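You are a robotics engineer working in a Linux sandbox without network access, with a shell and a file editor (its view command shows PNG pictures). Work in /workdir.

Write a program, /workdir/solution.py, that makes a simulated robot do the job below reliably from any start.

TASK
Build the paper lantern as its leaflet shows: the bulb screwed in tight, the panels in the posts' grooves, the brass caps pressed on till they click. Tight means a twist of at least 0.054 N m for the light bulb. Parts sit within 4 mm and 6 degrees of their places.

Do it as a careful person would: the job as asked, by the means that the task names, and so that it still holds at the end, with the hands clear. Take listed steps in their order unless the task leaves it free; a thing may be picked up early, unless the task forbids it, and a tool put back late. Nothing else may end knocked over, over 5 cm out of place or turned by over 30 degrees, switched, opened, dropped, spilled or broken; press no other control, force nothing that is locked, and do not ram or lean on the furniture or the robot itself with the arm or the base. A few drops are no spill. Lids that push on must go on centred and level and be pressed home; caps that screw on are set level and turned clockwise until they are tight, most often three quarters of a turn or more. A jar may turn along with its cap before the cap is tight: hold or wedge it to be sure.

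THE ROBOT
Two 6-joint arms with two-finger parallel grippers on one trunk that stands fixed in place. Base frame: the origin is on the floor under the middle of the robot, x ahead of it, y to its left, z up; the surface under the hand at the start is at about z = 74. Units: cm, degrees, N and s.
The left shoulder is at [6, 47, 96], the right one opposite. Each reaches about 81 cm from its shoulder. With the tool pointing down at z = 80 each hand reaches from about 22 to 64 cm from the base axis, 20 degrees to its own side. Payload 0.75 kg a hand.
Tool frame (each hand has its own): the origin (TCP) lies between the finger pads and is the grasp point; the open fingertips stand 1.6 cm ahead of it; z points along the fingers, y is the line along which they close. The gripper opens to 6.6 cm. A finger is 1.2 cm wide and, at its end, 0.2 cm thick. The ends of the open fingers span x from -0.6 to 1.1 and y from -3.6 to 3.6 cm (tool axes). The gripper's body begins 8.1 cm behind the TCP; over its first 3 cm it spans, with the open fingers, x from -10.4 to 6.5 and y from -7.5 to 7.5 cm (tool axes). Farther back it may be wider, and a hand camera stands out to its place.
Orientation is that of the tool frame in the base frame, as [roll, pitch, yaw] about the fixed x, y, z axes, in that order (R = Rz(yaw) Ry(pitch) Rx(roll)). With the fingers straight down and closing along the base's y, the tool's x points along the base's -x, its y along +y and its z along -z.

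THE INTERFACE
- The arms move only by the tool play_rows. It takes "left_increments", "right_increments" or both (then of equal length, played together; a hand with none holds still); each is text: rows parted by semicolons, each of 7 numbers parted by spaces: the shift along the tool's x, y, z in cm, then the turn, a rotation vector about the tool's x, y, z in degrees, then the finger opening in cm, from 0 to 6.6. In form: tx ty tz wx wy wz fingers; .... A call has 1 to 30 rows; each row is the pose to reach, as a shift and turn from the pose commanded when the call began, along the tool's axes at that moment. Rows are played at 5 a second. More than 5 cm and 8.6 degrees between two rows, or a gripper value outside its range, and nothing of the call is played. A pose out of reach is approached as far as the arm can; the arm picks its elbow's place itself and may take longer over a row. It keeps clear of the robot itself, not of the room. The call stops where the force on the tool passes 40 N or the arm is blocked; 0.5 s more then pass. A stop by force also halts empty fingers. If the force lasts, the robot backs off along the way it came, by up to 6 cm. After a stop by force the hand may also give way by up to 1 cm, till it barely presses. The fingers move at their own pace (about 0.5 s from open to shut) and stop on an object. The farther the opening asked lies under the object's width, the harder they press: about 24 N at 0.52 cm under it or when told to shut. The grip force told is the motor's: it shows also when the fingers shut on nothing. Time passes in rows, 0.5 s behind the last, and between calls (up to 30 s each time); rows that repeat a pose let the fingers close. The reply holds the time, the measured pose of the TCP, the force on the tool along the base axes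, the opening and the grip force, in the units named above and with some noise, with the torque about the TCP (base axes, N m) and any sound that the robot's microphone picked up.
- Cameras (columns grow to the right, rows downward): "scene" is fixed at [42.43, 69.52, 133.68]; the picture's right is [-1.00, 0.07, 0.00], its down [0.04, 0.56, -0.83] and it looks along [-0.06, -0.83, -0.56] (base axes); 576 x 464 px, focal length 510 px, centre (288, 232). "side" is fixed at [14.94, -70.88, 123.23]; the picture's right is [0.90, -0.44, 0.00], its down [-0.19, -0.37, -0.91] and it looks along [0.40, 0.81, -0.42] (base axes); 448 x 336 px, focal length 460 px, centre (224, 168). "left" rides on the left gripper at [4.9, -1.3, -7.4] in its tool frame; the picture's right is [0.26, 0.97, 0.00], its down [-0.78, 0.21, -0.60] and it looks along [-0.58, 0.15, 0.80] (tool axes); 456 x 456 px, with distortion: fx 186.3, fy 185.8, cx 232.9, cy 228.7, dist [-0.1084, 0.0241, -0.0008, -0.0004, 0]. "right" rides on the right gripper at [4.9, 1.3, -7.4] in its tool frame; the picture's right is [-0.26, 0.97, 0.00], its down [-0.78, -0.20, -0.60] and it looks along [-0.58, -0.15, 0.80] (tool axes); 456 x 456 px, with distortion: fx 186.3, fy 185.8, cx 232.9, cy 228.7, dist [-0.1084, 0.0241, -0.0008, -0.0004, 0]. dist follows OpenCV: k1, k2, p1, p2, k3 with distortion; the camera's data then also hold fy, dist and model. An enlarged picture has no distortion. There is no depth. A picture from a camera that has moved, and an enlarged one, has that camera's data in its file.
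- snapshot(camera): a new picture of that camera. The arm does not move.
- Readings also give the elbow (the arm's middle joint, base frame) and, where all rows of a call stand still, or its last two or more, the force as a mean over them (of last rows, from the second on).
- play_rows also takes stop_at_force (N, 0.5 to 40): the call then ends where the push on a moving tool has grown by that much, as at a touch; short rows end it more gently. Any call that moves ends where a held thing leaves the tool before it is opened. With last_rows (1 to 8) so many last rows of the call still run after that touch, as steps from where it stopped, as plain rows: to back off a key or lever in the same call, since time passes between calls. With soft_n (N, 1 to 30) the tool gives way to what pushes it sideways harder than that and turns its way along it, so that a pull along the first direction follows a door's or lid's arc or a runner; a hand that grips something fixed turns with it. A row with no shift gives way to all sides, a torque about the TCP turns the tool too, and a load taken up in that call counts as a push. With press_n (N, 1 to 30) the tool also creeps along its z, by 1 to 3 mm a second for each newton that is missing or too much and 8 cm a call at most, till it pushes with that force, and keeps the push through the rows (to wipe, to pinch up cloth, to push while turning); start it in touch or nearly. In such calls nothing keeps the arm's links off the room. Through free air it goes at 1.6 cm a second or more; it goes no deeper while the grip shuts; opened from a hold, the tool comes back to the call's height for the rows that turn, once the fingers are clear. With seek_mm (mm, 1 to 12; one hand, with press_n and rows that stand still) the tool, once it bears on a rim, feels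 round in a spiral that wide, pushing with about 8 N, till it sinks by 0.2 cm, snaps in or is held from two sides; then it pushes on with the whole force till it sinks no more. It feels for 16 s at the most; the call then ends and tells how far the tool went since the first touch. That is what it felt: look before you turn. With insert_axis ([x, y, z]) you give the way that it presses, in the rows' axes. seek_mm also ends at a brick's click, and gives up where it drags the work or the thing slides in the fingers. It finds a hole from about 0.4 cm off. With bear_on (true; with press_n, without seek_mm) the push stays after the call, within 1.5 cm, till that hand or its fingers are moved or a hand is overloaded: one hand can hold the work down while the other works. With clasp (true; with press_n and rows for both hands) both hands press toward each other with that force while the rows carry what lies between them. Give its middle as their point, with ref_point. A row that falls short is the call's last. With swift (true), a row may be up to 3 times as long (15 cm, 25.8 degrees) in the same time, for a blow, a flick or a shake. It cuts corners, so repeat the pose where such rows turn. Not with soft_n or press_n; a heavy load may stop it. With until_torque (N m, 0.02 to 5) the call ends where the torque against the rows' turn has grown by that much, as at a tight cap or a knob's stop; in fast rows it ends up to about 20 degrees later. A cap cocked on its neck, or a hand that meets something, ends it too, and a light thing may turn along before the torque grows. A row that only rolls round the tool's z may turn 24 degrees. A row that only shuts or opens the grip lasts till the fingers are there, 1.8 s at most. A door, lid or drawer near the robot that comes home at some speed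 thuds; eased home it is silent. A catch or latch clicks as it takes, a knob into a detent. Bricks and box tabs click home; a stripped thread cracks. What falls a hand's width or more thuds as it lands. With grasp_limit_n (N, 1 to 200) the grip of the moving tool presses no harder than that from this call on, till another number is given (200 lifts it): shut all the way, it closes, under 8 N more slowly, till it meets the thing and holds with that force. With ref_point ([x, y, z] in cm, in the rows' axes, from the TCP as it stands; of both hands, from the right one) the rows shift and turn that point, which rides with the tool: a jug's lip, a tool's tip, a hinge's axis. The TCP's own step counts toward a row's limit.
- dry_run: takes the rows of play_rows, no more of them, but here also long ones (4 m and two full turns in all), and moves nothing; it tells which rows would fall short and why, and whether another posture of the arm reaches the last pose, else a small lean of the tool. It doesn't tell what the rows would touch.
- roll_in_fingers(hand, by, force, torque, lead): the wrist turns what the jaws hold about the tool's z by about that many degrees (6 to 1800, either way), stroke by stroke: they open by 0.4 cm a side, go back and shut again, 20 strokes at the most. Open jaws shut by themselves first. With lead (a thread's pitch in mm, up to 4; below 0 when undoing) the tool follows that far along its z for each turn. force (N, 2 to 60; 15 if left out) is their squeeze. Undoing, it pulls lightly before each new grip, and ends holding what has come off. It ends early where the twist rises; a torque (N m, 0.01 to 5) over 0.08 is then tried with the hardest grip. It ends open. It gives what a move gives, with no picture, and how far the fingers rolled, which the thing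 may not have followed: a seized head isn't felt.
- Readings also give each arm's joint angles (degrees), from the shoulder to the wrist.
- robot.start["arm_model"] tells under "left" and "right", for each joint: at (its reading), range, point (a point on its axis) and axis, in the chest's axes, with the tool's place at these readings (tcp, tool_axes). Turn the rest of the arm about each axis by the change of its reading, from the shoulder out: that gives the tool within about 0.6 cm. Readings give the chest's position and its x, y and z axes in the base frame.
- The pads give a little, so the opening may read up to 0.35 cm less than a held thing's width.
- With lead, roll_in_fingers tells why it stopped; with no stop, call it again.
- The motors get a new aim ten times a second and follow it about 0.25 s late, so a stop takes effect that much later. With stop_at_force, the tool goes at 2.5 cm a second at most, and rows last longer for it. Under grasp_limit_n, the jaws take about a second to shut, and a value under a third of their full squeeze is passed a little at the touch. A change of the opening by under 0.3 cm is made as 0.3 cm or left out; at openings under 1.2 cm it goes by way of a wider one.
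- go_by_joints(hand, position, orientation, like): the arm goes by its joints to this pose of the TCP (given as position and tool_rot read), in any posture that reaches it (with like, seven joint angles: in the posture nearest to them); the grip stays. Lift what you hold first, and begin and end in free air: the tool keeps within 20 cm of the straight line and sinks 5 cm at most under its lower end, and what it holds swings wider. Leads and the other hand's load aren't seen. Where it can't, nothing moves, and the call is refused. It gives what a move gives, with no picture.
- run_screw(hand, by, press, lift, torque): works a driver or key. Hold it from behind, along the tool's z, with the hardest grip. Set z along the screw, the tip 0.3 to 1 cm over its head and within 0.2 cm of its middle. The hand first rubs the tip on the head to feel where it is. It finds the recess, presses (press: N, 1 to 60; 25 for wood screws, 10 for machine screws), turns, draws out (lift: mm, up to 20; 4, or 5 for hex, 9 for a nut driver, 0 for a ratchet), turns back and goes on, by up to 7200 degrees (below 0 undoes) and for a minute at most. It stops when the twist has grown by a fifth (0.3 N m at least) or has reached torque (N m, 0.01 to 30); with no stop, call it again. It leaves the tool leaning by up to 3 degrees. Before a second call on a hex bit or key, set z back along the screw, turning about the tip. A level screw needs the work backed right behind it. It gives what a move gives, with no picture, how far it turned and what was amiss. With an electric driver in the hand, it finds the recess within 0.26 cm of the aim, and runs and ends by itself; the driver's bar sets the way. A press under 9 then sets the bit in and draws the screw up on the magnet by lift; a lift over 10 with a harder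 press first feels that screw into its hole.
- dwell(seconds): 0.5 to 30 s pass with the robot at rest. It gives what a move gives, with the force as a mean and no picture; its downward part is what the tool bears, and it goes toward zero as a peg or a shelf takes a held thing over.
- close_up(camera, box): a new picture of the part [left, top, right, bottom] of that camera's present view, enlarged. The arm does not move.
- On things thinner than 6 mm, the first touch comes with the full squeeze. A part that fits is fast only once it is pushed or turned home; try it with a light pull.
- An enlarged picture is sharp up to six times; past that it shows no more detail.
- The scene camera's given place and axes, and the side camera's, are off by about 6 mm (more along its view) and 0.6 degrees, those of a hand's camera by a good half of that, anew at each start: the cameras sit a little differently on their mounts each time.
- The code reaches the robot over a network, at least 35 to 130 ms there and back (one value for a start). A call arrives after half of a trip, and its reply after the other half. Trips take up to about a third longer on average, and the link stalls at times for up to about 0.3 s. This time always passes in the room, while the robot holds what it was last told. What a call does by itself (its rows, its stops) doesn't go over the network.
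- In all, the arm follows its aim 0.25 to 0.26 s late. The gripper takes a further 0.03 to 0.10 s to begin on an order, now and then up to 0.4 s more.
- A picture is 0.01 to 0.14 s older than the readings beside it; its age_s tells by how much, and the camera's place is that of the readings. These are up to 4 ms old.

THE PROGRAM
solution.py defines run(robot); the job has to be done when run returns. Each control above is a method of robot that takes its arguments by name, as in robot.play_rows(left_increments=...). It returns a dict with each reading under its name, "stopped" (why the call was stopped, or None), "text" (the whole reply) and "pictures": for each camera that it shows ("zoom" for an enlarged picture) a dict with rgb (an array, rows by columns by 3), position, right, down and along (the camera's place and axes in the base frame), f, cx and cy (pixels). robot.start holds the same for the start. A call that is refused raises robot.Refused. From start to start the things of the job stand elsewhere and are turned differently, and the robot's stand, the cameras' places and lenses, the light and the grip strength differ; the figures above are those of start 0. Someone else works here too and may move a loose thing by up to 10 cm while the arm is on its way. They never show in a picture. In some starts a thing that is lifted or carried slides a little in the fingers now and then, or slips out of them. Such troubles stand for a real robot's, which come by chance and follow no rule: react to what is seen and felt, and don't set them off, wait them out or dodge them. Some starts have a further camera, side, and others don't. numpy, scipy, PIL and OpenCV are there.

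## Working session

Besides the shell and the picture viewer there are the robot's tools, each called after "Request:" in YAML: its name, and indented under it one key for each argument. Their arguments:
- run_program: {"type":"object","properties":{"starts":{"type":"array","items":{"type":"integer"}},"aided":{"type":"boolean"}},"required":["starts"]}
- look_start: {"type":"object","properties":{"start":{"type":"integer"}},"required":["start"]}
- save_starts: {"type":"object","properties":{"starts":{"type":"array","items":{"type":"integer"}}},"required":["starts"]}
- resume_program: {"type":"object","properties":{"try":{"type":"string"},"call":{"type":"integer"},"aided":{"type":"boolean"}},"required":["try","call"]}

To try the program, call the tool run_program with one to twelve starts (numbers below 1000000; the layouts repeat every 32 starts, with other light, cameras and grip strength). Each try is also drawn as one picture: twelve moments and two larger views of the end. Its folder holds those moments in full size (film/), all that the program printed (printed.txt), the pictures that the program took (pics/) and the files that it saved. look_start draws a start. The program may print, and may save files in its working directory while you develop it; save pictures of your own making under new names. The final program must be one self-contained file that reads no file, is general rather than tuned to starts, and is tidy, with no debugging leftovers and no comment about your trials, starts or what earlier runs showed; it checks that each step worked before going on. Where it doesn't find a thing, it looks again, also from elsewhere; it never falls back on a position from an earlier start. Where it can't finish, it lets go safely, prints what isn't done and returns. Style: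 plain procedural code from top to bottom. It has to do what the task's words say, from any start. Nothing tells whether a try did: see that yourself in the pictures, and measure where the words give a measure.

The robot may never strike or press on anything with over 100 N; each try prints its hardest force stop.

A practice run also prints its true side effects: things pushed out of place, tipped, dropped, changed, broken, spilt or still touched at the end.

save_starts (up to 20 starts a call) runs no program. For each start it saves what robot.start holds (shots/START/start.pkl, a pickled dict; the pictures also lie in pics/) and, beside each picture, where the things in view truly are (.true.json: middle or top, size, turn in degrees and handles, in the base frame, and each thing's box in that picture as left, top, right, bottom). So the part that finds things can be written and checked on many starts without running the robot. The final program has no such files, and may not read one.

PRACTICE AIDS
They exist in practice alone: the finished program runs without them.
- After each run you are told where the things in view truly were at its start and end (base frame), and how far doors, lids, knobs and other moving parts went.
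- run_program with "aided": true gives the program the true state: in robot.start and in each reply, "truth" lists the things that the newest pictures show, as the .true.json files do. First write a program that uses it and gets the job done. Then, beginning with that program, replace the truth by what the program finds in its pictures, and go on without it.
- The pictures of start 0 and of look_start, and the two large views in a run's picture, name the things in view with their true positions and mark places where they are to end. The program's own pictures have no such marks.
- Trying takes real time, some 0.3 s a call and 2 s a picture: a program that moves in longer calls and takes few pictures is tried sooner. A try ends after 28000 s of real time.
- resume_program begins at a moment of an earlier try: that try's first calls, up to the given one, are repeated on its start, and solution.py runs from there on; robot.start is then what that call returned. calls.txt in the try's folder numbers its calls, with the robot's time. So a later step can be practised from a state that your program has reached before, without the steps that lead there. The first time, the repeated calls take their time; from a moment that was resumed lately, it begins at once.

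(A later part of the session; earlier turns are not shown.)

```bash
cd /workdir && cat src/j_steps.py
```

```text
# ---------------------------------------------------------------- the bulb

def depth_at(cell, name, place):
    """How far the origin of a part lies below a place."""
    return -(inverse(place) @ pose_of(cell, name))[2, 3]


def set_bulb(cell, name, _):
    hand, k = fetch(cell, name, seat(cell, GOALS["bulb"][0]))
    goal = GOALS["bulb"][0][k]
    bring_over(cell, hand, seat(cell, goal), 4)
    for attempt in range(5):
        line_up(cell, hand, "base", [(0, 0, 0)], 0.08, afresh=attempt > 0)
        hover(cell, hand, shift(0, 0, 1.4) @ seat(cell, goal), 0.15)
        ease_in(cell, hand, (seat(cell, goal), -2 * Z))
        line_up(cell, hand, "base", [(0, 0, 0)], 0.15)
        offset = (inverse(seat(cell, goal)) @ pose_of(cell, name))[:3, 3]
        if offset[2] < 0.45 and np.hypot(*offset[:2]) < 1.2:
            let_go(cell, hand, goal, doubt(0.1, 4), "base")
            return
        ease_in(cell, hand, (shift(0, 0, 3) @ seat(cell, goal), 0 * Z))
    raise RuntimeError("the bulb does not go into its socket")


def free_stroke(cell, hand, place):
    """The longest turn of the wrist, upright over a place, that has room: its angle and the tool's first pose."""
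    rolls = np.arange(-150, 151, 10) * DEG
    qs = posture(shoulder(cell, hand), place @ tool_turn(0, 0)) + np.zeros((len(rolls), 1))
    qs[:, 5] = rolls
    tools = forward(shoulder(cell, hand), qs)
    free = (joint_room(qs) > 0) & (clearance(cell, hand, shift(0, 0, -1.2) @ tools, 5.4, room(cell, ["bulb"])) > 0.8)
    length, _, first = max((np.argmin(np.r_[free[k:k + 19], False]), -abs(k - 6), k) for k in range(len(rolls)))
    return (length - 1) * 10 * DEG, tools[first]


def roll_wrist(cell, hand, angle, hold=0):
    """Turns the last joint alone. Gives the robot's reply."""
    angles = np.r_[np.linspace(0, angle, int(abs(angle) / (15 * DEG)) + 2)[1:], [angle] * hold]
    return play(cell, hand, cell["arms"][hand]["aim"] + np.outer(angles, np.eye(6)[5]))


def turn_bulb(cell, hand, stroke):
    """One stroke, in short steps where the thread may end. Tells whether the bulb held against the fingers.

    The hand bears down while it turns; otherwise the thread would lift the base and turn it along.
    """
    arm = cell["arms"][hand]
    arm.update(goal=joints(cell, hand), trim=np.zeros(6))
    push(cell, hand, [(pose_of(cell, hand), -3 * Z)])
    first, width, felt = arm["aim"][5], arm["width"], 0
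    step = (cell["poses"]["bulb"][2, 3] - BULB_TIGHT - 0.15) / BULB_LEAD * 2 * np.pi
    while felt < 2 and first + stroke - arm["aim"][5] > 2 * DEG:
        step = min(max(step, 20 * DEG) if not felt else 6 * DEG, first + stroke - arm["aim"][5])
        reply = roll_wrist(cell, hand, step, hold=1)
        slipped = bool(reply["stopped"]) or arm["width"] < width - 0.35
        felt, step = 2 * slipped + (felt + 1) * (reply[hand + "_ft_torque"][2] > 0.11), 0
    eased = arm["aim"] + give(cell, hand, link_poses(shoulder(cell, hand), joints(cell, hand)), 4 * Z)
    play(cell, hand, eased[None])
    set_fingers(cell, hand, 5.4)
    roll_wrist(cell, hand, first - arm["aim"][5])
    return felt >= 2


def screw_bulb(cell):
    """Turns the bulb stroke by stroke, till it is down on its socket and the wrist feels it hold."""
    locate_lost(cell)
    if "bulb" not in cell["fitted"].values():
        return
    over = shift(*apply(pose_of(cell, "bulb"), (0, 0, 5.6)))
    hand = max(HANDS, key=lambda hand: free_stroke(cell, hand, over)[0] + joint_room(
        posture(shoulder(cell, hand), over @ tool_turn(0, 0)) * (1, 1, 1, 1, 1, 0)))
    stroke, tool = free_stroke(cell, hand, over)
    insist(stroke > 0, "there is no room to turn the bulb")
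    reach_for(cell, hand, "bulb", inverse(pose_of(cell, "bulb")) @ tool, 3.6)
    holds, idle = 0, 0
    for _ in range(int(14 * np.pi / stroke)):
        tool[:3, 3] = apply(pose_of(cell, "bulb"), (0, 0, 5.4))
        miss = pose_of(cell, hand)[:3, 3] - tool[:3, 3]
        if np.hypot(*miss[:2]) > 0.2 or abs(miss[2]) > 0.5:
            settle(cell, hand, tool, 0.2, tries=2)
        set_fingers(cell, hand, 0, grasp_limit_n=min(12 + 2 * idle, 16))
        insist(cell["arms"][hand]["width"] > 2.5, "the bulb is not between the fingers")
        holds = (holds + 1) * turn_bulb(cell, hand, stroke)
        loosen(cell, "base", doubt((0.1, 0.1, 0), (0, 0, 3)))
        loosen(cell, "bulb", doubt((0.02, 0.02, 0.2), (1.5, 1.5, 0)))
        seen = sharpen(cell, "bulb", "base", [(0, 0, 7)], 0.06, ["base", "bulb"])
        if seen["base"] == 0 and not find_turned(cell):
            lose(cell, "base")
        insist(seen["bulb"] and not cell["lost"], "the bulb is not seen on the base")
        above = cell["poses"]["bulb"][2, 3] - BULB_TIGHT
        idle += above < 0.1
        if holds and above < 0.14 * holds:
            go_straight(cell, hand, shift(0, 0, BACK) @ pose_of(cell, hand))
            return
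    raise RuntimeError("the bulb does not get tight")


# ---------------------------------------------------------------- the posts

def tipped_post(hole, side, inset, height):
    """A post that leans toward one corner of its hole, its lowest point inset from that corner and at a height."""
    lowest = np.r_[0.8 * side, 0]
    lean = from_twist(np.r_[0, 0, 0, 8 * DEG * unit(np.cross(Z, lowest))])
    return hole @ shift(*(0.8 - inset) * side, height) @ lean @ shift(*-lowest)


def tipping_sides(cell, hand, hole):
    """The two corners of a hole that lie toward the hand, the one that leaves the arm more room first."""
    toward = CORNERS[np.argsort(CORNERS @ (inverse(hole) @ tool_for(cell, hand, hole))[:2, 2])[:2]]
    tools = tool_for(cell, hand, np.array([tipped_post(hole, side, 0.3, 1.6) for side in toward]))
    bend = joint_room(posture(shoulder(cell, hand), tools))
    free = clearance(cell, hand, tools, 1.6, room(cell)) + np.minimum(10 * bend, 1)
    return toward[np.argsort(-free)[[0, int(free.min() > 0.5)]]]


def set_post(cell, name, corner):
    """Dips a corner of the post's foot into the hole, draws it into the hole's corner and rights the post there."""
    for attempt in range(8):
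        hand, _ = fetch(cell, name, seat(cell, GOALS["post"][corner]))
        hole = seat(cell, post_place(corner))
        bring_over(cell, hand, hole, 5)
        side = tipping_sides(cell, hand, hole)[attempt % 2]
        go_straight(cell, hand, tool_for(cell, hand, tipped_post(hole, side, 0.3, 3)), hold=1)
        line_up(cell, hand, "base", [(0, 0, 0)], 0.06, afresh=attempt > 1)
        hole = seat(cell, post_place(corner))
        draw = hole[:3, :2] @ unit(side)
        hover(cell, hand, tipped_post(hole, side, 0.3, 2.5))
        ease_in(cell, hand, (tipped_post(hole, side, 0.25, 1.85), -0.8 * Z),
                (tipped_post(hole, side, 0, 1.6), 0.8 * draw - 1.2 * Z))
        ease_in(cell, hand, (shift(0, 0, 1.5) @ hole, 0.4 * draw - 1.5 * Z))
        if depth_at(cell, name, hole) > -1.65:
            ease_in(cell, hand, (shift(0, 0, 0.8) @ hole, -1.5 * Z))
        if depth_at(cell, name, hole) > -1.2:
            ease_in(cell, hand, (hole, -3 * Z))
            line_up(cell, hand, "base", [(0, 0, 0)], 0.15)
            if abs(depth_at(cell, name, seat(cell, post_place(corner)))) < 0.4:
                let_go(cell, hand, post_place(corner), doubt((0.03, 0.03, 0.1), (0.7, 0.7, 1)), "base")
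                return
        ease_in(cell, hand, (shift(0, 0, 3.5 + depth_at(cell, name, hole)) @ pose_of(cell, name), 0 * Z))
    raise RuntimeError(f"{name} does not go into its hole")


# ---------------------------------------------------------------- the panels
# The grooves are hardly wider than a panel, but a post rocks in its hole and rights itself. So an
# edge of the panel tips a post over a little and slides along it, till the groove falls onto the edge.

PANEL_FEET = [(PANEL_HALF, 0, 0), (-PANEL_HALF, 0, 0)]
SWING = 11 * DEG
TO_AND_FRO = np.array([0, 1, -1, 0])


def rocking_posts(cell, corners):
    """The posts at these corners; they may have rocked since they were last seen."""
    posts = [cell["fitted"]["post", corner % 4] for corner in corners]
    for post in posts:
        loosen(cell, post, doubt((0.02, 0.02, 0), (0.8, 0.8, 1)))
    return posts


def in_grooves(cell, hand, side):
    """Whether both posts stand as close to the held panel as they can only with its edges in their grooves."""
    posts = rocking_posts(cell, (side, side + 1))
    line_up(cell, hand, "base", PANEL_FEET, 0.06, posts)
    feet = apply(pose_of(cell, cell["arms"][hand]["holds"]), PANEL_FEET)
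    return all(np.abs(apply(inverse(pose_of(cell, post)), feet)[:, :2]).max(1).min() < 0.74 for post in posts)


def slide_panel(cell, hand, side, flip, end, ways, pace):
    """Moves the held panel through some places at a side. Gives how far it then trails across its plane."""
    places = [seat(cell, panel_place(side, flip, *way, end)) for way in ways]
    ease_in(cell, hand, *[(place, 0 * Z) for place in places], pace=pace)
    return min(abs((inverse(places[-1]) @ pose_of(cell, cell["arms"][hand]["holds"]))[1, 3]), 0.25)


def latch_panel(cell, hand, side, flip, end, sweep, afresh):
    """Brings one edge into its groove from the side, swings the other in and lets the second post fall onto it."""
    low, slot = GROOVE_TOP - 1.2, (cell, hand, side, flip, end)
    bring_over(cell, hand, seat(cell, panel_place(side, flip, -0.6, 0, OVER_PINS, SWING, end)), 0.7)
    line_up(cell, hand, "base", PANEL_FEET, 0.08, rocking_posts(cell, (side, side + 1)), afresh)
    hover(cell, hand, seat(cell, panel_place(side, flip, -0.6, 0, GROOVE_TOP + 0.8, SWING, end)))
    slide_panel(*slot, [(-0.6, 0, low, SWING)], 0.8)
    trail = slide_panel(*slot, [(0.1, across, low, SWING) for across in sweep * TO_AND_FRO], 0.25) / 2
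    slide_panel(*slot, [(0.6, 0, low, SWING), (0.6, 0, low, 0)], 0.5)
    for height in (low, low - 1):
        trail = slide_panel(*slot, [(0, across, height, 0) for across in (sweep + trail) * TO_AND_FRO], 0.25)
        if in_grooves(cell, hand, side):
            return True
        if pose_of(cell, cell["arms"][hand]["holds"])[2, 2] < np.cos(6 * DEG):
            break
    return False


def height_over_base(cell, name):
    return apply(inverse(pose_of(cell, "base")) @ pose_of(cell, name), PANEL_FEET)[:, 2].min() - BASE_TOP


def lower_panel(cell, hand, goal):
    """Slides the panel down its grooves. Tells whether nothing held it up, or only the base."""
    name = cell["arms"][hand]["holds"]
    for height in (8, 4, 0):
        place = seat(cell, shift(0, 0, max(BASE_TOP + height - goal[2, 3], 0)) @ goal)
        ease_in(cell, hand, (place, -Z * (height == 0)), pace=1.0)
        if depth_at(cell, name, place) < -0.7:
            ease_in(cell, hand, (shift(0, 0, -depth_at(cell, name, place)) @ place, 0 * Z))
            line_up(cell, hand, "base", PANEL_FEET, 0.1)
            return height_over_base(cell, name) < 0.4
    return True


def set_panel(cell, name, side):
    for attempt in range(6):
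        hand, k = fetch(cell, name, seat(cell, GOALS["panel"][side]))
        flip = k % 2
        ends = sorted((1, -1), key=lambda end: -joint_room(posture(shoulder(cell, hand), tool_for(
            cell, hand, seat(cell, panel_place(side, flip, -0.6, 0, OVER_PINS, SWING, end))))))
        end, sweep = ends[attempt // 2 % 2], 0.4 + 0.1 * (attempt % 2)
        latched = latch_panel(cell, hand, side, flip, end, sweep, attempt > 1)
        if latched and lower_panel(cell, hand, GOALS["panel"][side][k]):
            let_go(cell, hand, panel_place(side, flip), doubt((0.1, 0.05, 0.3), (0.7, 0.3, 0.3)), "base")
            return
        rise = OVER_PINS + 0.7 - height_over_base(cell, name)
        ease_in(cell, hand, (shift(0, 0, rise) @ pose_of(cell, name), 0 * Z), pace=1.0)
    raise RuntimeError(f"{name} does not go into its grooves")


# ---------------------------------------------------------------- the top frame

FRAME_HOLES = np.c_[PITCH * CORNERS, np.zeros(4)]


def over_pins(cell, place, posts):
    """The place, shifted and turned to where the posts' pins really are."""
    tips = apply(inverse(place), [apply(pose_of(cell, post), (0, 0, POST_TIP)) for post in posts])[:, :2]
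    holes = PITCH * np.sign(tips)
    twist = (holes[:, 0] * tips[:, 1] - holes[:, 1] * tips[:, 0]).sum() / (holes ** 2).sum()
    return place @ flat_pose(*tips.mean(0), twist, 0)


def set_top_frame(cell, name, _):
    hand, k = fetch(cell, name, seat(cell, GOALS["frame"][0]))
    goal = GOALS["frame"][0][k]
    bring_over(cell, hand, seat(cell, goal))
    for attempt in range(6):
        posts = rocking_posts(cell, range(4))
        line_up(cell, hand, "base", FRAME_HOLES, 0.07, posts, attempt > 1)
        place = over_pins(cell, seat(cell, goal), posts)
        hover(cell, hand, shift(0, 0, 2.7) @ place, 0.12, 4)
        ease_in(cell, hand, (shift(0, 0, 1.2) @ place, 0 * Z), pace=0.4)
        if depth_at(cell, name, place) > -1.7:
            ease_in(cell, hand, (place, -2 * Z), pace=0.5)
            line_up(cell, hand, "base", FRAME_HOLES, 0.15)
            if np.abs(apply(inverse(seat(cell, goal)) @ pose_of(cell, name), FRAME_HOLES)[:, 2]).max() < 0.7:
                let_go(cell, hand, goal, doubt((0.2, 0.2, 0.1), (0.5, 0.5, 1.5)), "base")
                return
        ease_in(cell, hand, (shift(0, 0, 4) @ place, 0 * Z))
    raise RuntimeError("the frame does not go onto the pins")


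# ---------------------------------------------------------------- the caps

def on_frame(cell, goal):
    """A cap's goal, shifted to the hole of the frame where that really is."""
    place = seat(cell, goal)
    holes = apply(pose_of(cell, "frame"), FRAME_HOLES + PLATE * Z)
    place[:3, 3] = holes[np.argmin(np.linalg.norm(holes - place[:3, 3], axis=1))]
    return place


def let_sway(cell):
    loosen(cell, "frame", doubt((0.15, 0.15, 0.01), (0.1, 0.1, 0.7)))


def set_cap(cell, name, corner):
    hand, k = fetch(cell, name, seat(cell, GOALS["cap"][corner]))
    goal = GOALS["cap"][corner][k]
    bring_over(cell, hand, seat(cell, goal), RISE["cap"])
    for attempt in range(6):
        let_sway(cell)
        line_up(cell, hand, "frame", [(0, 0, 0)], 0.06, afresh=attempt > 1)
        hover(cell, hand, shift(0, 0, 1.6) @ on_frame(cell, goal), 0.12, 4)
        ease_in(cell, hand, (shift(0, 0, 0.5) @ on_frame(cell, goal), -1.5 * Z), pace=0.5)
        let_sway(cell)
        line_up(cell, hand, "frame", [(0, 0, 0)], 0.1)
        offset = pose_of(cell, name)[:3, 3] - on_frame(cell, goal)[:3, 3]
        if offset[2] < 0.6 and np.hypot(*offset[:2]) < 0.5:
            place = inverse(pose_of(cell, "frame")) @ shift(0, 0, 0.2) @ on_frame(cell, goal)
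            let_go(cell, hand, place, doubt((0.06, 0.06, 0.15), 2), "frame")
            return
        ease_in(cell, hand, (shift(0, 0, RISE["cap"]) @ on_frame(cell, goal), 0 * Z))
    raise RuntimeError(f"{name} does not go onto its pin")


def pressing_pose(cell, name):
    """The hand, its pose and its opening with which the fingertips straddle a cap's knob.

    The hand leans only toward one of its fingers, so that the knob cannot slide out from between them.
    """
    azimuth, lean, roll = combinations(all_round(24), np.array([-7, 0, 7]) * DEG, np.arange(-45, 46, 7.5) * DEG)
    knob = apply(pose_of(cell, name), KNOB_HEIGHT * Z)
    spread = np.maximum(np.abs(roll), 22 * DEG) + cell["random"].uniform(0, 7 * DEG)
    behind = TIPS[2] + KNOB * np.cos(spread)
    tools = shift(*knob) @ tool_turn(azimuth, lean) @ turn_x(roll) @ shift(-TIPS[0], 0, -behind)
    costs, options = (lean / (5 * DEG)) ** 2 + (roll / (20 * DEG)) ** 2 + cell["random"].uniform(0, 0.5, len(roll)), []
    for hand in HANDS:
        qs = posture(shoulder(cell, hand), tools)
        scores = reach_ease(cell, hand, tools, 1.5, 25 * DEG) - costs - joint_travel(cell, hand, qs) / 200
        for k in np.flatnonzero(np.isfinite(scores) & (clearance(cell, hand, tools, 1.6, room(cell, [name])) > 0.5)):
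            bending = (torques(link_poses(shoulder(cell, hand), qs[k]), knob, 20 * Z) / STIFFNESS)[3:]
            options.append((scores[k] - np.linalg.norm(bending) / (2 * DEG), hand, k))
    insist(options, f"{name} is out of reach")
    _, hand, k = max(options)
    return hand, tools[k], 2 * KNOB * np.sin(spread[k])


def bear_on_cap(cell, name):
    """Presses on a cap with the fingertips, harder step by step and without drifting, till it snaps."""
    hand, tool, opening = pressing_pose(cell, name)
    grip, snaps = inverse(pose_of(cell, name)) @ tool, cell["snaps"]
    let_sway(cell)
    reach_for(cell, hand, name, grip @ shift(0, 0, -1), 0.5)
    set_fingers(cell, hand, opening)
    tool = pose_of(cell, name) @ grip
    push(cell, hand, [(tool, 1.5 * tool[:3, 2])], 0.5)
    rest, against = apply(tool, TIPS), np.zeros(3)
    for force in range(5, 33, 3):
        stopped = push(cell, hand, [(shift(*against) @ tool, -force * Z)], 0.6)["stopped"]
        drift = apply(pose_of(cell, hand), TIPS) - rest
        if cell["snaps"] > snaps or stopped or drift[2] < -0.9:
            break
        against = np.clip(against - drift * (0.7, 0.7, 0), -1, 1)
    if drift[2] < -0.7:
        restate_aim(cell, hand)
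    else:
        push(cell, hand, [(tool, 0 * Z)], 1.0)
    set_fingers(cell, hand, 2.6)
    go_straight(cell, hand, tool @ shift(0, 0, -3))


def cap_gap(cell, name):
    """Looks how high a cap stands over the frame."""
    cell["poses"][name] = shift(0, 0, PLATE + 0.1 - cell["poses"][name][2, 3]) @ cell["poses"][name]
    let_sway(cell)
    loosen(cell, name, doubt((0.02, 0.02, 0.15), 1))
    seen = sharpen(cell, name, "frame", [(0, 0, 0)], 0.025, ["frame", name], nearest_free_hand(cell, name), rounds=3)
    if seen[name] == 0:
        lose(cell, name)
    insist(not cell["lost"], f"{name} is not seen on its pin")
    return cell["poses"][name][2, 3] - PLATE


def press_caps(cell):
    """Presses on the caps till as many have been heard to snap as have been set, and they are seen to be down.

    A knock on the frame may pop off caps that were fast, so where snaps are missing any of them is doubtful.
    """
    locate_lost(cell)
    caps = [name for (kind, _), name in cell["fitted"].items() if kind == "cap"]
    presses = dict.fromkeys(caps, 0)
    if not caps:
        return
    for attempt in range(4 + 3 * len(caps)):
        heard, name = cell["snaps"] >= len(caps), caps[-1]
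        if attempt or heard:
            excess = {cap: cap_gap(cell, cap) - min(0.085 + 0.015 * count, 1 if heard else 0.09 * count - 0.1)
                      for cap, count in presses.items() if count or cap == name or not heard}
            name = max(excess, key=excess.get)
            if excess[name] < 0:
                cell["snaps"] = len(caps)
                return
        bear_on_cap(cell, name)
        presses[name] += 1
    raise RuntimeError("a cap has not clicked")
```

```bash
cd /workdir && cat src/k_site.py src/l_job.py
```

```text
# ---------------------------------------------------------------- a site where the arms can build
# The base seldom lies where all its sides can be reached. It is too heavy for an outstretched arm to
# lift, so it is slid to a better site, once what is in the way has been moved.

HOPELESS = 100.0


def imagine_built(cell, site, kind):
    """The cell as it will be, with the base at a site, when the parts of a kind have their turn."""
    trial = copy_of(cell)
    trial["poses"]["base"] = site
    for earlier in list(GOALS)[:list(GOALS).index(kind)]:
        for name, goals in zip(parts(cell, earlier), GOALS[earlier]):
            trial["poses"][name], trial["parents"][name] = goals[0], "base"
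    return trial


def fitting_ease(cell, kind, sites, most):
    """For each site, how easily the posts or the panels get there, each to the seat that suits it."""
    names = parts(cell, kind)
    table = np.full((len(names), 4, len(sites)), -HOPELESS)
    for hand in HANDS:
        taking = np.array([ease_of_taking(cell, hand, name) for name in names])
        tried = np.where((taking >= np.sort(taking)[:, -60:-59]) | (most > 0), taking, -np.inf).max(0)
        for k, goals in enumerate(GOALS[kind]):
            goals = goals if most else goals[:2]
            costs = np.tile(drop_costs(goals), len(sites))[:, None]
            places = (sites[:, None] @ goals).reshape(-1, 4, 4)
            there = ease(cell, hand, names[0], places, "held", tried - costs, RISE[kind], most)
            there = there.reshape(len(sites), len(goals), -1).max(1) - np.where(np.isfinite(tried), tried, 0)
            table[:, k] = np.maximum(table[:, k], (taking[:, None] + there).max(2))
    return np.max([table[range(len(names)), order].sum(0) for order in itertools.permutations(range(4), len(names))], 0)


def distances_to(bodies, sites):
    return gaps([(sites, SHAPES["base"]["boxes"])], box_list(bodies))


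def body_of(cell, name):
    return [(pose_of(cell, name), shape_of(name)["boxes"])]


def loose_parts(cell):
    return [name for name in parts(cell, *RESTS) if cell["parents"][name] != "base"]


def fixed_bodies(cell):
    return cell["scenery"] + loose_bodies(cell, parts(cell, "base", *RESTS))


def base_path(cell, site):
    """Poses through which the base can slide to a site, clear of the racks and of as many loose parts as may be."""
    start, share = levelled(pose_of(cell, "base"), site[2, 3]), np.linspace(0, 1, 9)
    angle = wrap(heading(site[:3, 0]) - heading(start[:3, 0]), np.pi / 2)
    early, late = np.clip(2 * share, 0, 1), np.clip(2 * share - 1, 0, 1)
    bow, paths, costs = 1 - np.abs(1 - 2 * share), [], []
    for aside in [np.zeros(3), *(3.5 * turn_z(all_round(8))[:, :3, 0])]:
        for moving, turning in ((share, share), (late, early), (early, late))[:3 if abs(angle) > 8 * DEG else 1]:
            shifts = np.outer(moving, (site - start)[:3, 3] * (1, 1, 0)) + np.outer(bow, aside)
            paths.append(shift(*shifts.T) @ start @ turn_z(turning * angle))
            costs.append(np.linalg.norm(np.diff(shifts, axis=0), axis=1).sum() / 5 + 0.5 * (moving is not share))
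    for bodies, cost in [(fixed_bodies(cell), 100)] + [(body_of(cell, name), RELAY_COST) for name in loose_parts(cell)]:
        distances = distances_to(bodies, np.concatenate(paths)).reshape(len(paths), -1)
        needed = np.minimum(distances[:, [0, -1]].min(1) - 0.05, 1.0)
        costs += cost * (distances.min(1) < np.maximum(needed, 0)) - 0.3 * np.minimum(distances, 2).mean(1)
    return paths[np.argmin(costs)] if np.min(costs) < 50 else None


def sliding_grip(cell, path):
    """How many poses of a path the base can be slid through in one grip, and the ease, the hand and that grip.

    With the bulb in, the fingers have to pass under it.
    """
    options = []
    for hand in HANDS:
        before = ease_of_taking(cell, hand, "base")
        if cell["parents"]["bulb"] == "base" and not holder_of(cell, "base"):
            before[GRIPS["base"]["taken"][:, 2, 2] < -np.cos(50 * DEG)] = -np.inf
        scores = np.minimum.accumulate(ease(cell, hand, "base", path, "taken", before, 0.5))
        options += [(k + 1, row.max(), hand, np.argmax(row))
                    for k, row in enumerate(scores) if k and row.max() > -np.inf]
    return max(options, key=lambda option: option[0] + option[1] / 3, default=(0, -np.inf, None, None))


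def best_taking(cell, name):
    return max(ease_of_taking(cell, hand, name).max() for hand in HANDS)


def in_the_way(cell, path, spare=()):
    """The loose parts that lie on the base's path, or that could no longer be taken with the lantern at its end.

    So do the caps within the spare bodies, which are places kept for the frame.
    """
    names = []
    for name in loose_parts(cell):
        distances, later = distances_to(body_of(cell, name), path), imagine_built(cell, path[-1], kind_of(name))
        on_path = distances[-1] < 1.3 or distances.min() < min(0.6, distances[0] - 0.1)
        on_spare = kind_of(name) == "cap" and any(
            gaps([(pose[None], boxes)], box_list(body_of(cell, name)))[0] < 0 for pose, boxes in spare)
        if on_path or on_spare or best_taking(later, name) < min(-6, best_taking(cell, name) - 2):
            names.append(name)
    return names


def best_clearing(cell, name, path, spare=()):
    """The best move that takes a part off the base's path."""
    kept_free = [(pose, np.array([block(7.5, 7.5, 0, 3)])) for pose in path[::2]]
    kept_free += [(path[-1], np.array([block(9, 9, 0, 20)], float)), *spare]
    goals = path[-1] @ np.concatenate(GOALS[kind_of(name)])
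    return best_relay(dict(cell, reserved=kept_free), name, goals, imagine_built(cell, path[-1], kind_of(name)))


def wall_eases(cell, site):
    for kind in ("panel", "post"):
        yield fitting_ease(imagine_built(cell, site, kind), kind, site[None], 1200)[0]


def site_eases(cell, site, stuck):
    """The eases of all that is to be done with the lantern at a site. Those that are soon worked out come first."""
    for name in stuck:
        yield best_taking(imagine_built(cell, site, kind_of(name)), name) / 2
    clear, path = copy_of(cell), base_path(cell, site)
    yield -10 * HOPELESS * (path is None)
    if path is None:
        return
    for name in in_the_way(cell, path):
        yield best_clearing(cell, name, path)[0] if name == "frame" else best_taking(cell, name) - RELAY_COST
        del clear["poses"][name]
    for name in set(parts(clear, *RESTS)) - set(stuck):
        yield best_taking(imagine_built(clear, site, kind_of(name)), name) / 2
    if not np.allclose(site, pose_of(cell, "base")):
        yield -RELAY_COST - np.linalg.norm((path[-1] - path[0])[:3, 3]) / 8
        yield -HOPELESS * (sliding_grip(clear, path)[0] < 3)
    over = site @ shift(0, 0, BULB_TIGHT + 6.5)
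    yield -HOPELESS * (max(free_stroke(imagine_built(clear, site, "bulb"), hand, over)[0] for hand in HANDS) < 50 * DEG)
    yield from wall_eases(clear, site)


def likely_sites(cell):
    """The sites at which the base has room, with a rough ease for each."""
    sites = (shift(*table_spots(cell, 1.5).T)[:, None] @ turn_z(all_round(6, np.pi / 2))).reshape(-1, 4, 4)
    nearest = apply(inverse(pose_of(cell, "racks")) @ sites, np.c_[7 * CORNERS, np.zeros(4)])[..., 0].min(1)
    roomy = (nearest > TABLE_EDGE) & (distances_to(fixed_bodies(cell), sites) > 0.9)
    sites = np.r_[[pose_of(cell, "base")], sites[roomy]]
    upright = (sites @ shift(0, 0, BULB_TIGHT + 5.5))[:, None] @ tool_turn(all_round(3), 0)
    scores = np.max([reach_ease(cell, hand, upright, 1, 35 * DEG).max(1) for hand in HANDS], 0)
    sites, scores = sites[np.isfinite(scores)], scores[np.isfinite(scores)]
    for name in parts(cell, *RESTS):
        cost = 20 if name == "frame" else RELAY_COST if best_taking(cell, name) > -np.inf else HOPELESS
        scores -= cost * np.clip((3 - distances_to(body_of(cell, name), sites)) / 2, 0, 1)
    unbuilt = imagine_built(cell, shift(0, 0, -50), "panel")
    scores += np.concatenate([fitting_ease(unbuilt, "panel", sites[k:k + 200], 0) for k in range(0, len(sites), 200)])
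    return sites, scores + RELAY_COST * np.isclose(sites, pose_of(cell, "base")).all((1, 2))


def choose_site(cell):
    """Tries the likely sites, those unlike the ones tried before first, till no better one is to be expected."""
    sites, scores = likely_sites(cell)
    stuck = [name for name in parts(cell, *RESTS) if best_taking(cell, name) < -LAST_RESORT]
    best, best_ease, likeness = pose_of(cell, "base"), -10 * HOPELESS, np.zeros(len(sites))
    for count in range(min(len(sites), 300)):
        k = np.argmax(scores - likeness)
        if scores.max() - 7 < best_ease or count > max(14, -best_ease):
            break
        total = 0
        for term in site_eases(cell, sites[k], stuck):
            total += max(term, -10 * HOPELESS if term > -np.inf else -HOPELESS)
            if total < best_ease:
                break
        if total > best_ease:
            best, best_ease = sites[k], total
        turns = np.abs(wrap(heading(sites[:, :3, 0]) - heading(sites[k, :3, 0]), np.pi / 2))
        apart = np.linalg.norm(sites[:, :2, 3] - sites[k, :2, 3], axis=1)
        likeness = np.maximum(likeness, 6 * (apart + 10 * turns < 4))
        scores[k] = -np.inf
    return best


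def clear_path(cell, path, spare=()):
    for _ in range(16):
        locate_lost(cell)
        names = [name for name in parts(cell, *GOALS) if holder_of(cell, name)] or in_the_way(cell, path, spare)
        if not names:
            return
        (score, hand, grip, place), name = max(((best_clearing(cell, name, path, spare), name) for name in names),
                                               key=lambda move: move[0][0])
        if holder_of(cell, name):
            insist(score > -np.inf, f"there is no place for {name}")
            put_down(cell, hand, place)
        elif score > -np.inf:
            pick_up(cell, hand, name, grip)
        else:
            return


def path_length(path):
    """How far a corner of the base is from where the path would bring it."""
    return np.linalg.norm(apply(path[-1], FRAME_HOLES) - apply(path[0], FRAME_HOLES), axis=1).max()


def watch_base(cell, against):
    loosen(cell, "base", doubt((0.15, 0.15, 0.1), (1, 1, 7)))
    return sharpen(cell, "base", against, FRAME_HOLES, 0.1, ["base"], rounds=2)["base"] or find_turned(cell)


def slide_base(cell, path):
    """Takes the base by its socket and draws it along a path. The hand bears its weight, or it would not turn."""
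    count, _, hand, grip = sliding_grip(cell, path)
    take_hold(cell, hand, "base", grip)
    make_room(cell, hand, posture(shoulder(cell, hand), tool_for(cell, hand, path[:count])))
    ease_in(cell, hand, (path[0], 0 * Z))
    site, pull = path[-1], np.zeros(3)
    for _ in range(7):
        path = base_path(cell, site) if watch_base(cell, hand) else None
        count = 0 if path is None or path_length(path) < 0.5 else sliding_grip(cell, path)[0]
        if count < 2:
            break
        if path_length(path) > 7:
            count = min(count, max(5, sum(path_length([path[0], place]) < 5 for place in path)))
        path = path[1:count]
        if ease_in(cell, hand, *[(shift(*pull) @ place, 0 * Z) for place in path])["stopped"]:
            break
        pull = np.clip(pull / 2 + (path[-1] - pose_of(cell, "base"))[:3, 3] * (0.7, 0.7, 0), -1.5, 1.5)
    place = levelled(pose_of(cell, "base"), site[2, 3])
    ease_in(cell, hand, (place, -WEIGHT["base"] * Z))
    let_go(cell, hand, place, resting_doubt("base", place, 0.4, 4))
    if not (sharpen(cell, "base", None, FRAME_HOLES, 0.05, ["base"], rounds=3)["base"] or find_turned(cell)):
        lose(cell, "base")


def set_base(cell, site):
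    """Brings the base to the site, or as near to it as a few grips do, and makes room round it."""
    for _ in range(4):
        locate_lost(cell)
        path = base_path(cell, site)
        if path is None or path_length(path) < 0.9:
            break
        clear_path(cell, path)
        if np.allclose(path[0], pose_of(cell, "base"), atol=0.3) and sliding_grip(cell, path)[0] > 1:
            slide_base(cell, path)
    locate_lost(cell)
    clear_path(cell, levelled(pose_of(cell, "base"), site[2, 3])[None])


def keep_site(cell, site):
    """Brings the base back to its site if it has shifted to a much worse one."""
    here = levelled(pose_of(cell, "base"), site[2, 3])
    set_base(cell, site if sum(wall_eases(cell, here)) < sum(wall_eases(cell, site)) - 2 * RELAY_COST else here)


def make_way(cell):
    """Where the frame has to change hands and caps lie on the only places for that, moves these away."""
    check_places(cell, on_table(cell))
    goals, bare, spare = seat(cell, GOALS["frame"][0]), copy_of(cell), []
    for cap in parts(cell, "cap"):
        del bare["poses"][cap]
    if max(best_move(cell, "frame", goals)[0], best_relay(cell, "frame", goals, cell)[0]) < -LAST_RESORT:
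        place = best_relay(bare, "frame", goals, bare)[3]
        spare = [] if place is None else [(place, np.array([block(8.5, 8.5, 0, 3)]))]
    if spare or len(free_hands(cell)) < 2:
        clear_path(cell, pose_of(cell, "base")[None], spare)


# ---------------------------------------------------------------- the job

SETTERS = {"bulb": set_bulb, "post": set_post, "panel": set_panel, "frame": set_top_frame, "cap": set_cap}
FASTENERS = {"bulb": screw_bulb, "cap": press_caps}


def park(cell):
    for hand in HANDS:
        travel(cell, hand, PARKED[hand], opening=None if cell["arms"][hand]["holds"] else 6.6)


def find(cell, names):
    missing = find_parts(cell, [name for name in names if name not in cell["poses"]])
    insist(not missing, " and ".join(missing) + " not found")


def survey(cell):
    """Finds the kit, and learns from the base where the hands and the cameras really are."""
    persist(cell, find, ["base"])
    for camera in fixed_cameras(cell):
        look(cell, camera, ["base"], round_about(corners_of(cell, "base"), 3))
    persist(cell, find, ["racks"])
    fill_racks(cell)
    for hand in HANDS:
        persist(cell, calibrate, hand)
        travel(cell, hand, PARKED[hand])
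    persist(cell, locate_racks)
    persist(cell, read_grooves)
    park(cell)
    persist(cell, check_places, ["base"])
    check_cameras(cell)
    persist(cell, find, KIT)


def relay_guess(cell, names, goals):
    """For each part and seat, a guess at the ease by way of the table. It is harder where the hand has to change."""
    loose, kind = as_if_loose(cell, names[0]), kind_of(names[0])
    taking = np.array([[ease_of_taking(cell, hand, name).max() for hand in HANDS] for name in names])
    setting = np.array([[ease(loose, hand, names[0], places, "held", -GRIPS[kind]["cost"], RISE[kind]).max()
                         for hand in HANDS] for places in goals])
    return (taking[:, None, :, None] + setting[:, None] - RELAY_COST * (5 - 3 * np.eye(2))).max((2, 3))


def easiest_order(cell, kind, names, seats):
    """The ease of fitting all these parts, and the part and the seat to begin with.

    Posts and panels that are fitted stand in the way of the next ones, so their order is thought through.
    Where it makes no odds, the posts that are far from the arms come first.
    """
    goals = [seat(cell, GOALS[kind][k]) for k in seats]
    moves = [[best_move(cell, name, places, drop_costs(places), RISE[kind]) for places in goals] for name in names]
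    eases = np.array([[max(move[0], -HOPELESS) for move in row] for row in moves])
    if kind in RESTS and len(seats) > 1:
        eases = np.maximum(eases, relay_guess(cell, names, goals))
    hopes = {}
    for order in itertools.permutations(range(len(seats))):
        for pair in enumerate(order):
            hopes[pair] = max(hopes.get(pair, -np.inf), eases[range(len(names)), order].sum())
    best = (-np.inf,)
    for n, k in sorted(hopes, key=lambda pair: -10 * hopes[pair] - eases[pair] / 3 - (kind == "post") * np.linalg.norm(
            goals[pair[1]][0, :2, 3] - SHOULDER[moves[pair[0]][pair[1]][1]][:2, 3])):
        if kind in RESTS or len(seats) == 1:
            return hopes[n, k], names[n], seats[k]
        if hopes[n, k] > best[0] + 2:
            later = copy_of(cell)
            later["poses"][names[n]], later["parents"][names[n]] = GOALS[kind][seats[k]][0], "base"
            rest = easiest_order(later, kind, names[:n] + names[n + 1:], seats[:k] + seats[k + 1:])[0]
            best = max(best, (eases[n, k] + rest, names[n], seats[k]))
    return best


def open_seats(cell, kind):
    return [k for k in range(len(GOALS[kind])) if (kind, k) not in cell["fitted"]]


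def next_pair(cell, kind):
    """Which part to fit next, and at which seat. A part that has left its place keeps its seat."""
    names = [name for name in KIT if kind_of(name) == kind and name not in cell["fitted"].values()]
    for name in names:
        if cell["parents"][name] not in (None, "racks"):
            return name, cell["bound for"]
    _, name, cell["bound for"] = easiest_order(cell, kind, names, open_seats(cell, kind))
    return name, cell["bound for"]


def is_seated(cell, name, k):
    """Looks whether a part that has been let go of is at its seat. If it seems not to be, a hand looks again."""
    kind, parent, left_at = kind_of(name), cell["parents"][name], cell["poses"][name]
    for helper, tolerance in ((None, 0.1), (nearest_free_hand(cell, name), 0.04)):
        if helper:
            set_frame(cell, name, left_at, doubt(0.25, 2), parent)
        seen = sharpen(cell, name, parent, shape_of(name)["boxes"][0], tolerance, [parent, name], helper)[name]
        place = on_frame(cell, GOALS[kind][k][0]) if kind == "cap" else seat(cell, GOALS[kind][k][0])
        offset = inverse(place) @ pose_of(cell, name)
        aside, above = np.hypot(*offset[:2, 3]), abs(offset[2, 3])
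        if seen and aside < (0.6 if kind in LYING else 0.4) and above < (0.6 if helper or kind in LYING else 0.3) and (
                offset[2, 2] > np.cos(10 * DEG)):
            return True
    if not seen:
        lose(cell, name)
    return False


def fit_next(cell, kind):
    locate_lost(cell)
    if kind == "frame" and not holder_of(cell, kind):
        make_way(cell)
    name, k = next_pair(cell, kind)
    SETTERS[kind](cell, name, k)
    insist(is_seated(cell, name, k), f"{name} is not at its seat")
    cell["fitted"][kind, k] = name


def back_off(cell):
    """Opens empty hands and takes the hands out of close quarters."""
    for hand in HANDS:
        arm, tool = cell["arms"][hand], pose_of(cell, hand)
        if gaps(arm_at(cell, hand, joints(cell, hand)[None]), room(cell))[0] < 1:
            if not arm["holds"]:
                set_fingers(cell, hand, min(6.6, max(arm["opening"], arm["width"] + 1.2)))
            go_straight(cell, hand, shift(0, 0, 2) @ tool if arm["holds"] else tool @ shift(0, 0, -3))


def put_back(cell, kinds):
    """Puts a part of these kinds that a hand holds back where it came from."""
    for hand in HANDS:
        name = cell["arms"][hand]["holds"]
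        if name and kind_of(name) in kinds:
            pose, parent = cell["rested"][name]
            put_down(cell, hand, pose_of(cell, parent) @ pose)


def persist(cell, step, *arguments):
    """Does a step, and begins it again where it meets trouble. Gives what the step gives."""
    for attempt in range(7):
        try:
            set_scenery(cell)
            if attempt:
                back_off(cell)
            if attempt in (2, 4):
                put_back(cell, RESTS)
            if attempt in (3, 5):
                check_places(cell, on_table(cell))
            return step(cell, *arguments)
        except (RuntimeError, cell["robot"].Refused) as trouble:
            print(f"Trouble: {trouble}.")
    raise RuntimeError("a step has failed again and again")


def fit_all(cell, kind):
    """Fits the parts of a kind, and makes the bulb and the caps fast. One that comes off is fitted again."""
    cell["snaps"] = 0
    for _ in range(len(GOALS[kind]) + 3):
        persist(cell, fit_next, kind)
        if kind in FASTENERS:
            persist(cell, FASTENERS[kind])
        if kind == "cap" and not open_seats(cell, kind):
            park(cell)
            if cell["snaps"] < len(GOALS[kind]):
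                persist(cell, press_caps)
        if not open_seats(cell, kind):
            return
    raise RuntimeError(f"a {kind} keeps coming off")


def build(cell, done):
    for hand in HANDS:
        restate_aim(cell, hand)
    set_scenery(cell)
    park(cell)
    survey(cell)
    site = choose_site(cell)
    persist(cell, set_base, site)
    for kind in GOALS:
        fit_all(cell, kind)
        done.append(kind)
        if kind == "bulb":
            persist(cell, keep_site, site)


def run(robot):
    cell, done = start_cell(robot), []
    for stage, arguments in ((build, [done]), (put_back, [SHAPES]), (back_off, []), (park, [])):
        try:
            stage(cell, *arguments)
        except (RuntimeError, robot.Refused) as trouble:
            print(f"Stopped: {trouble}.")
    left = [kind for kind in GOALS if kind not in done]
    print("Not done: " + ", ".join(left) + "." if left else "The lantern is built.")
```

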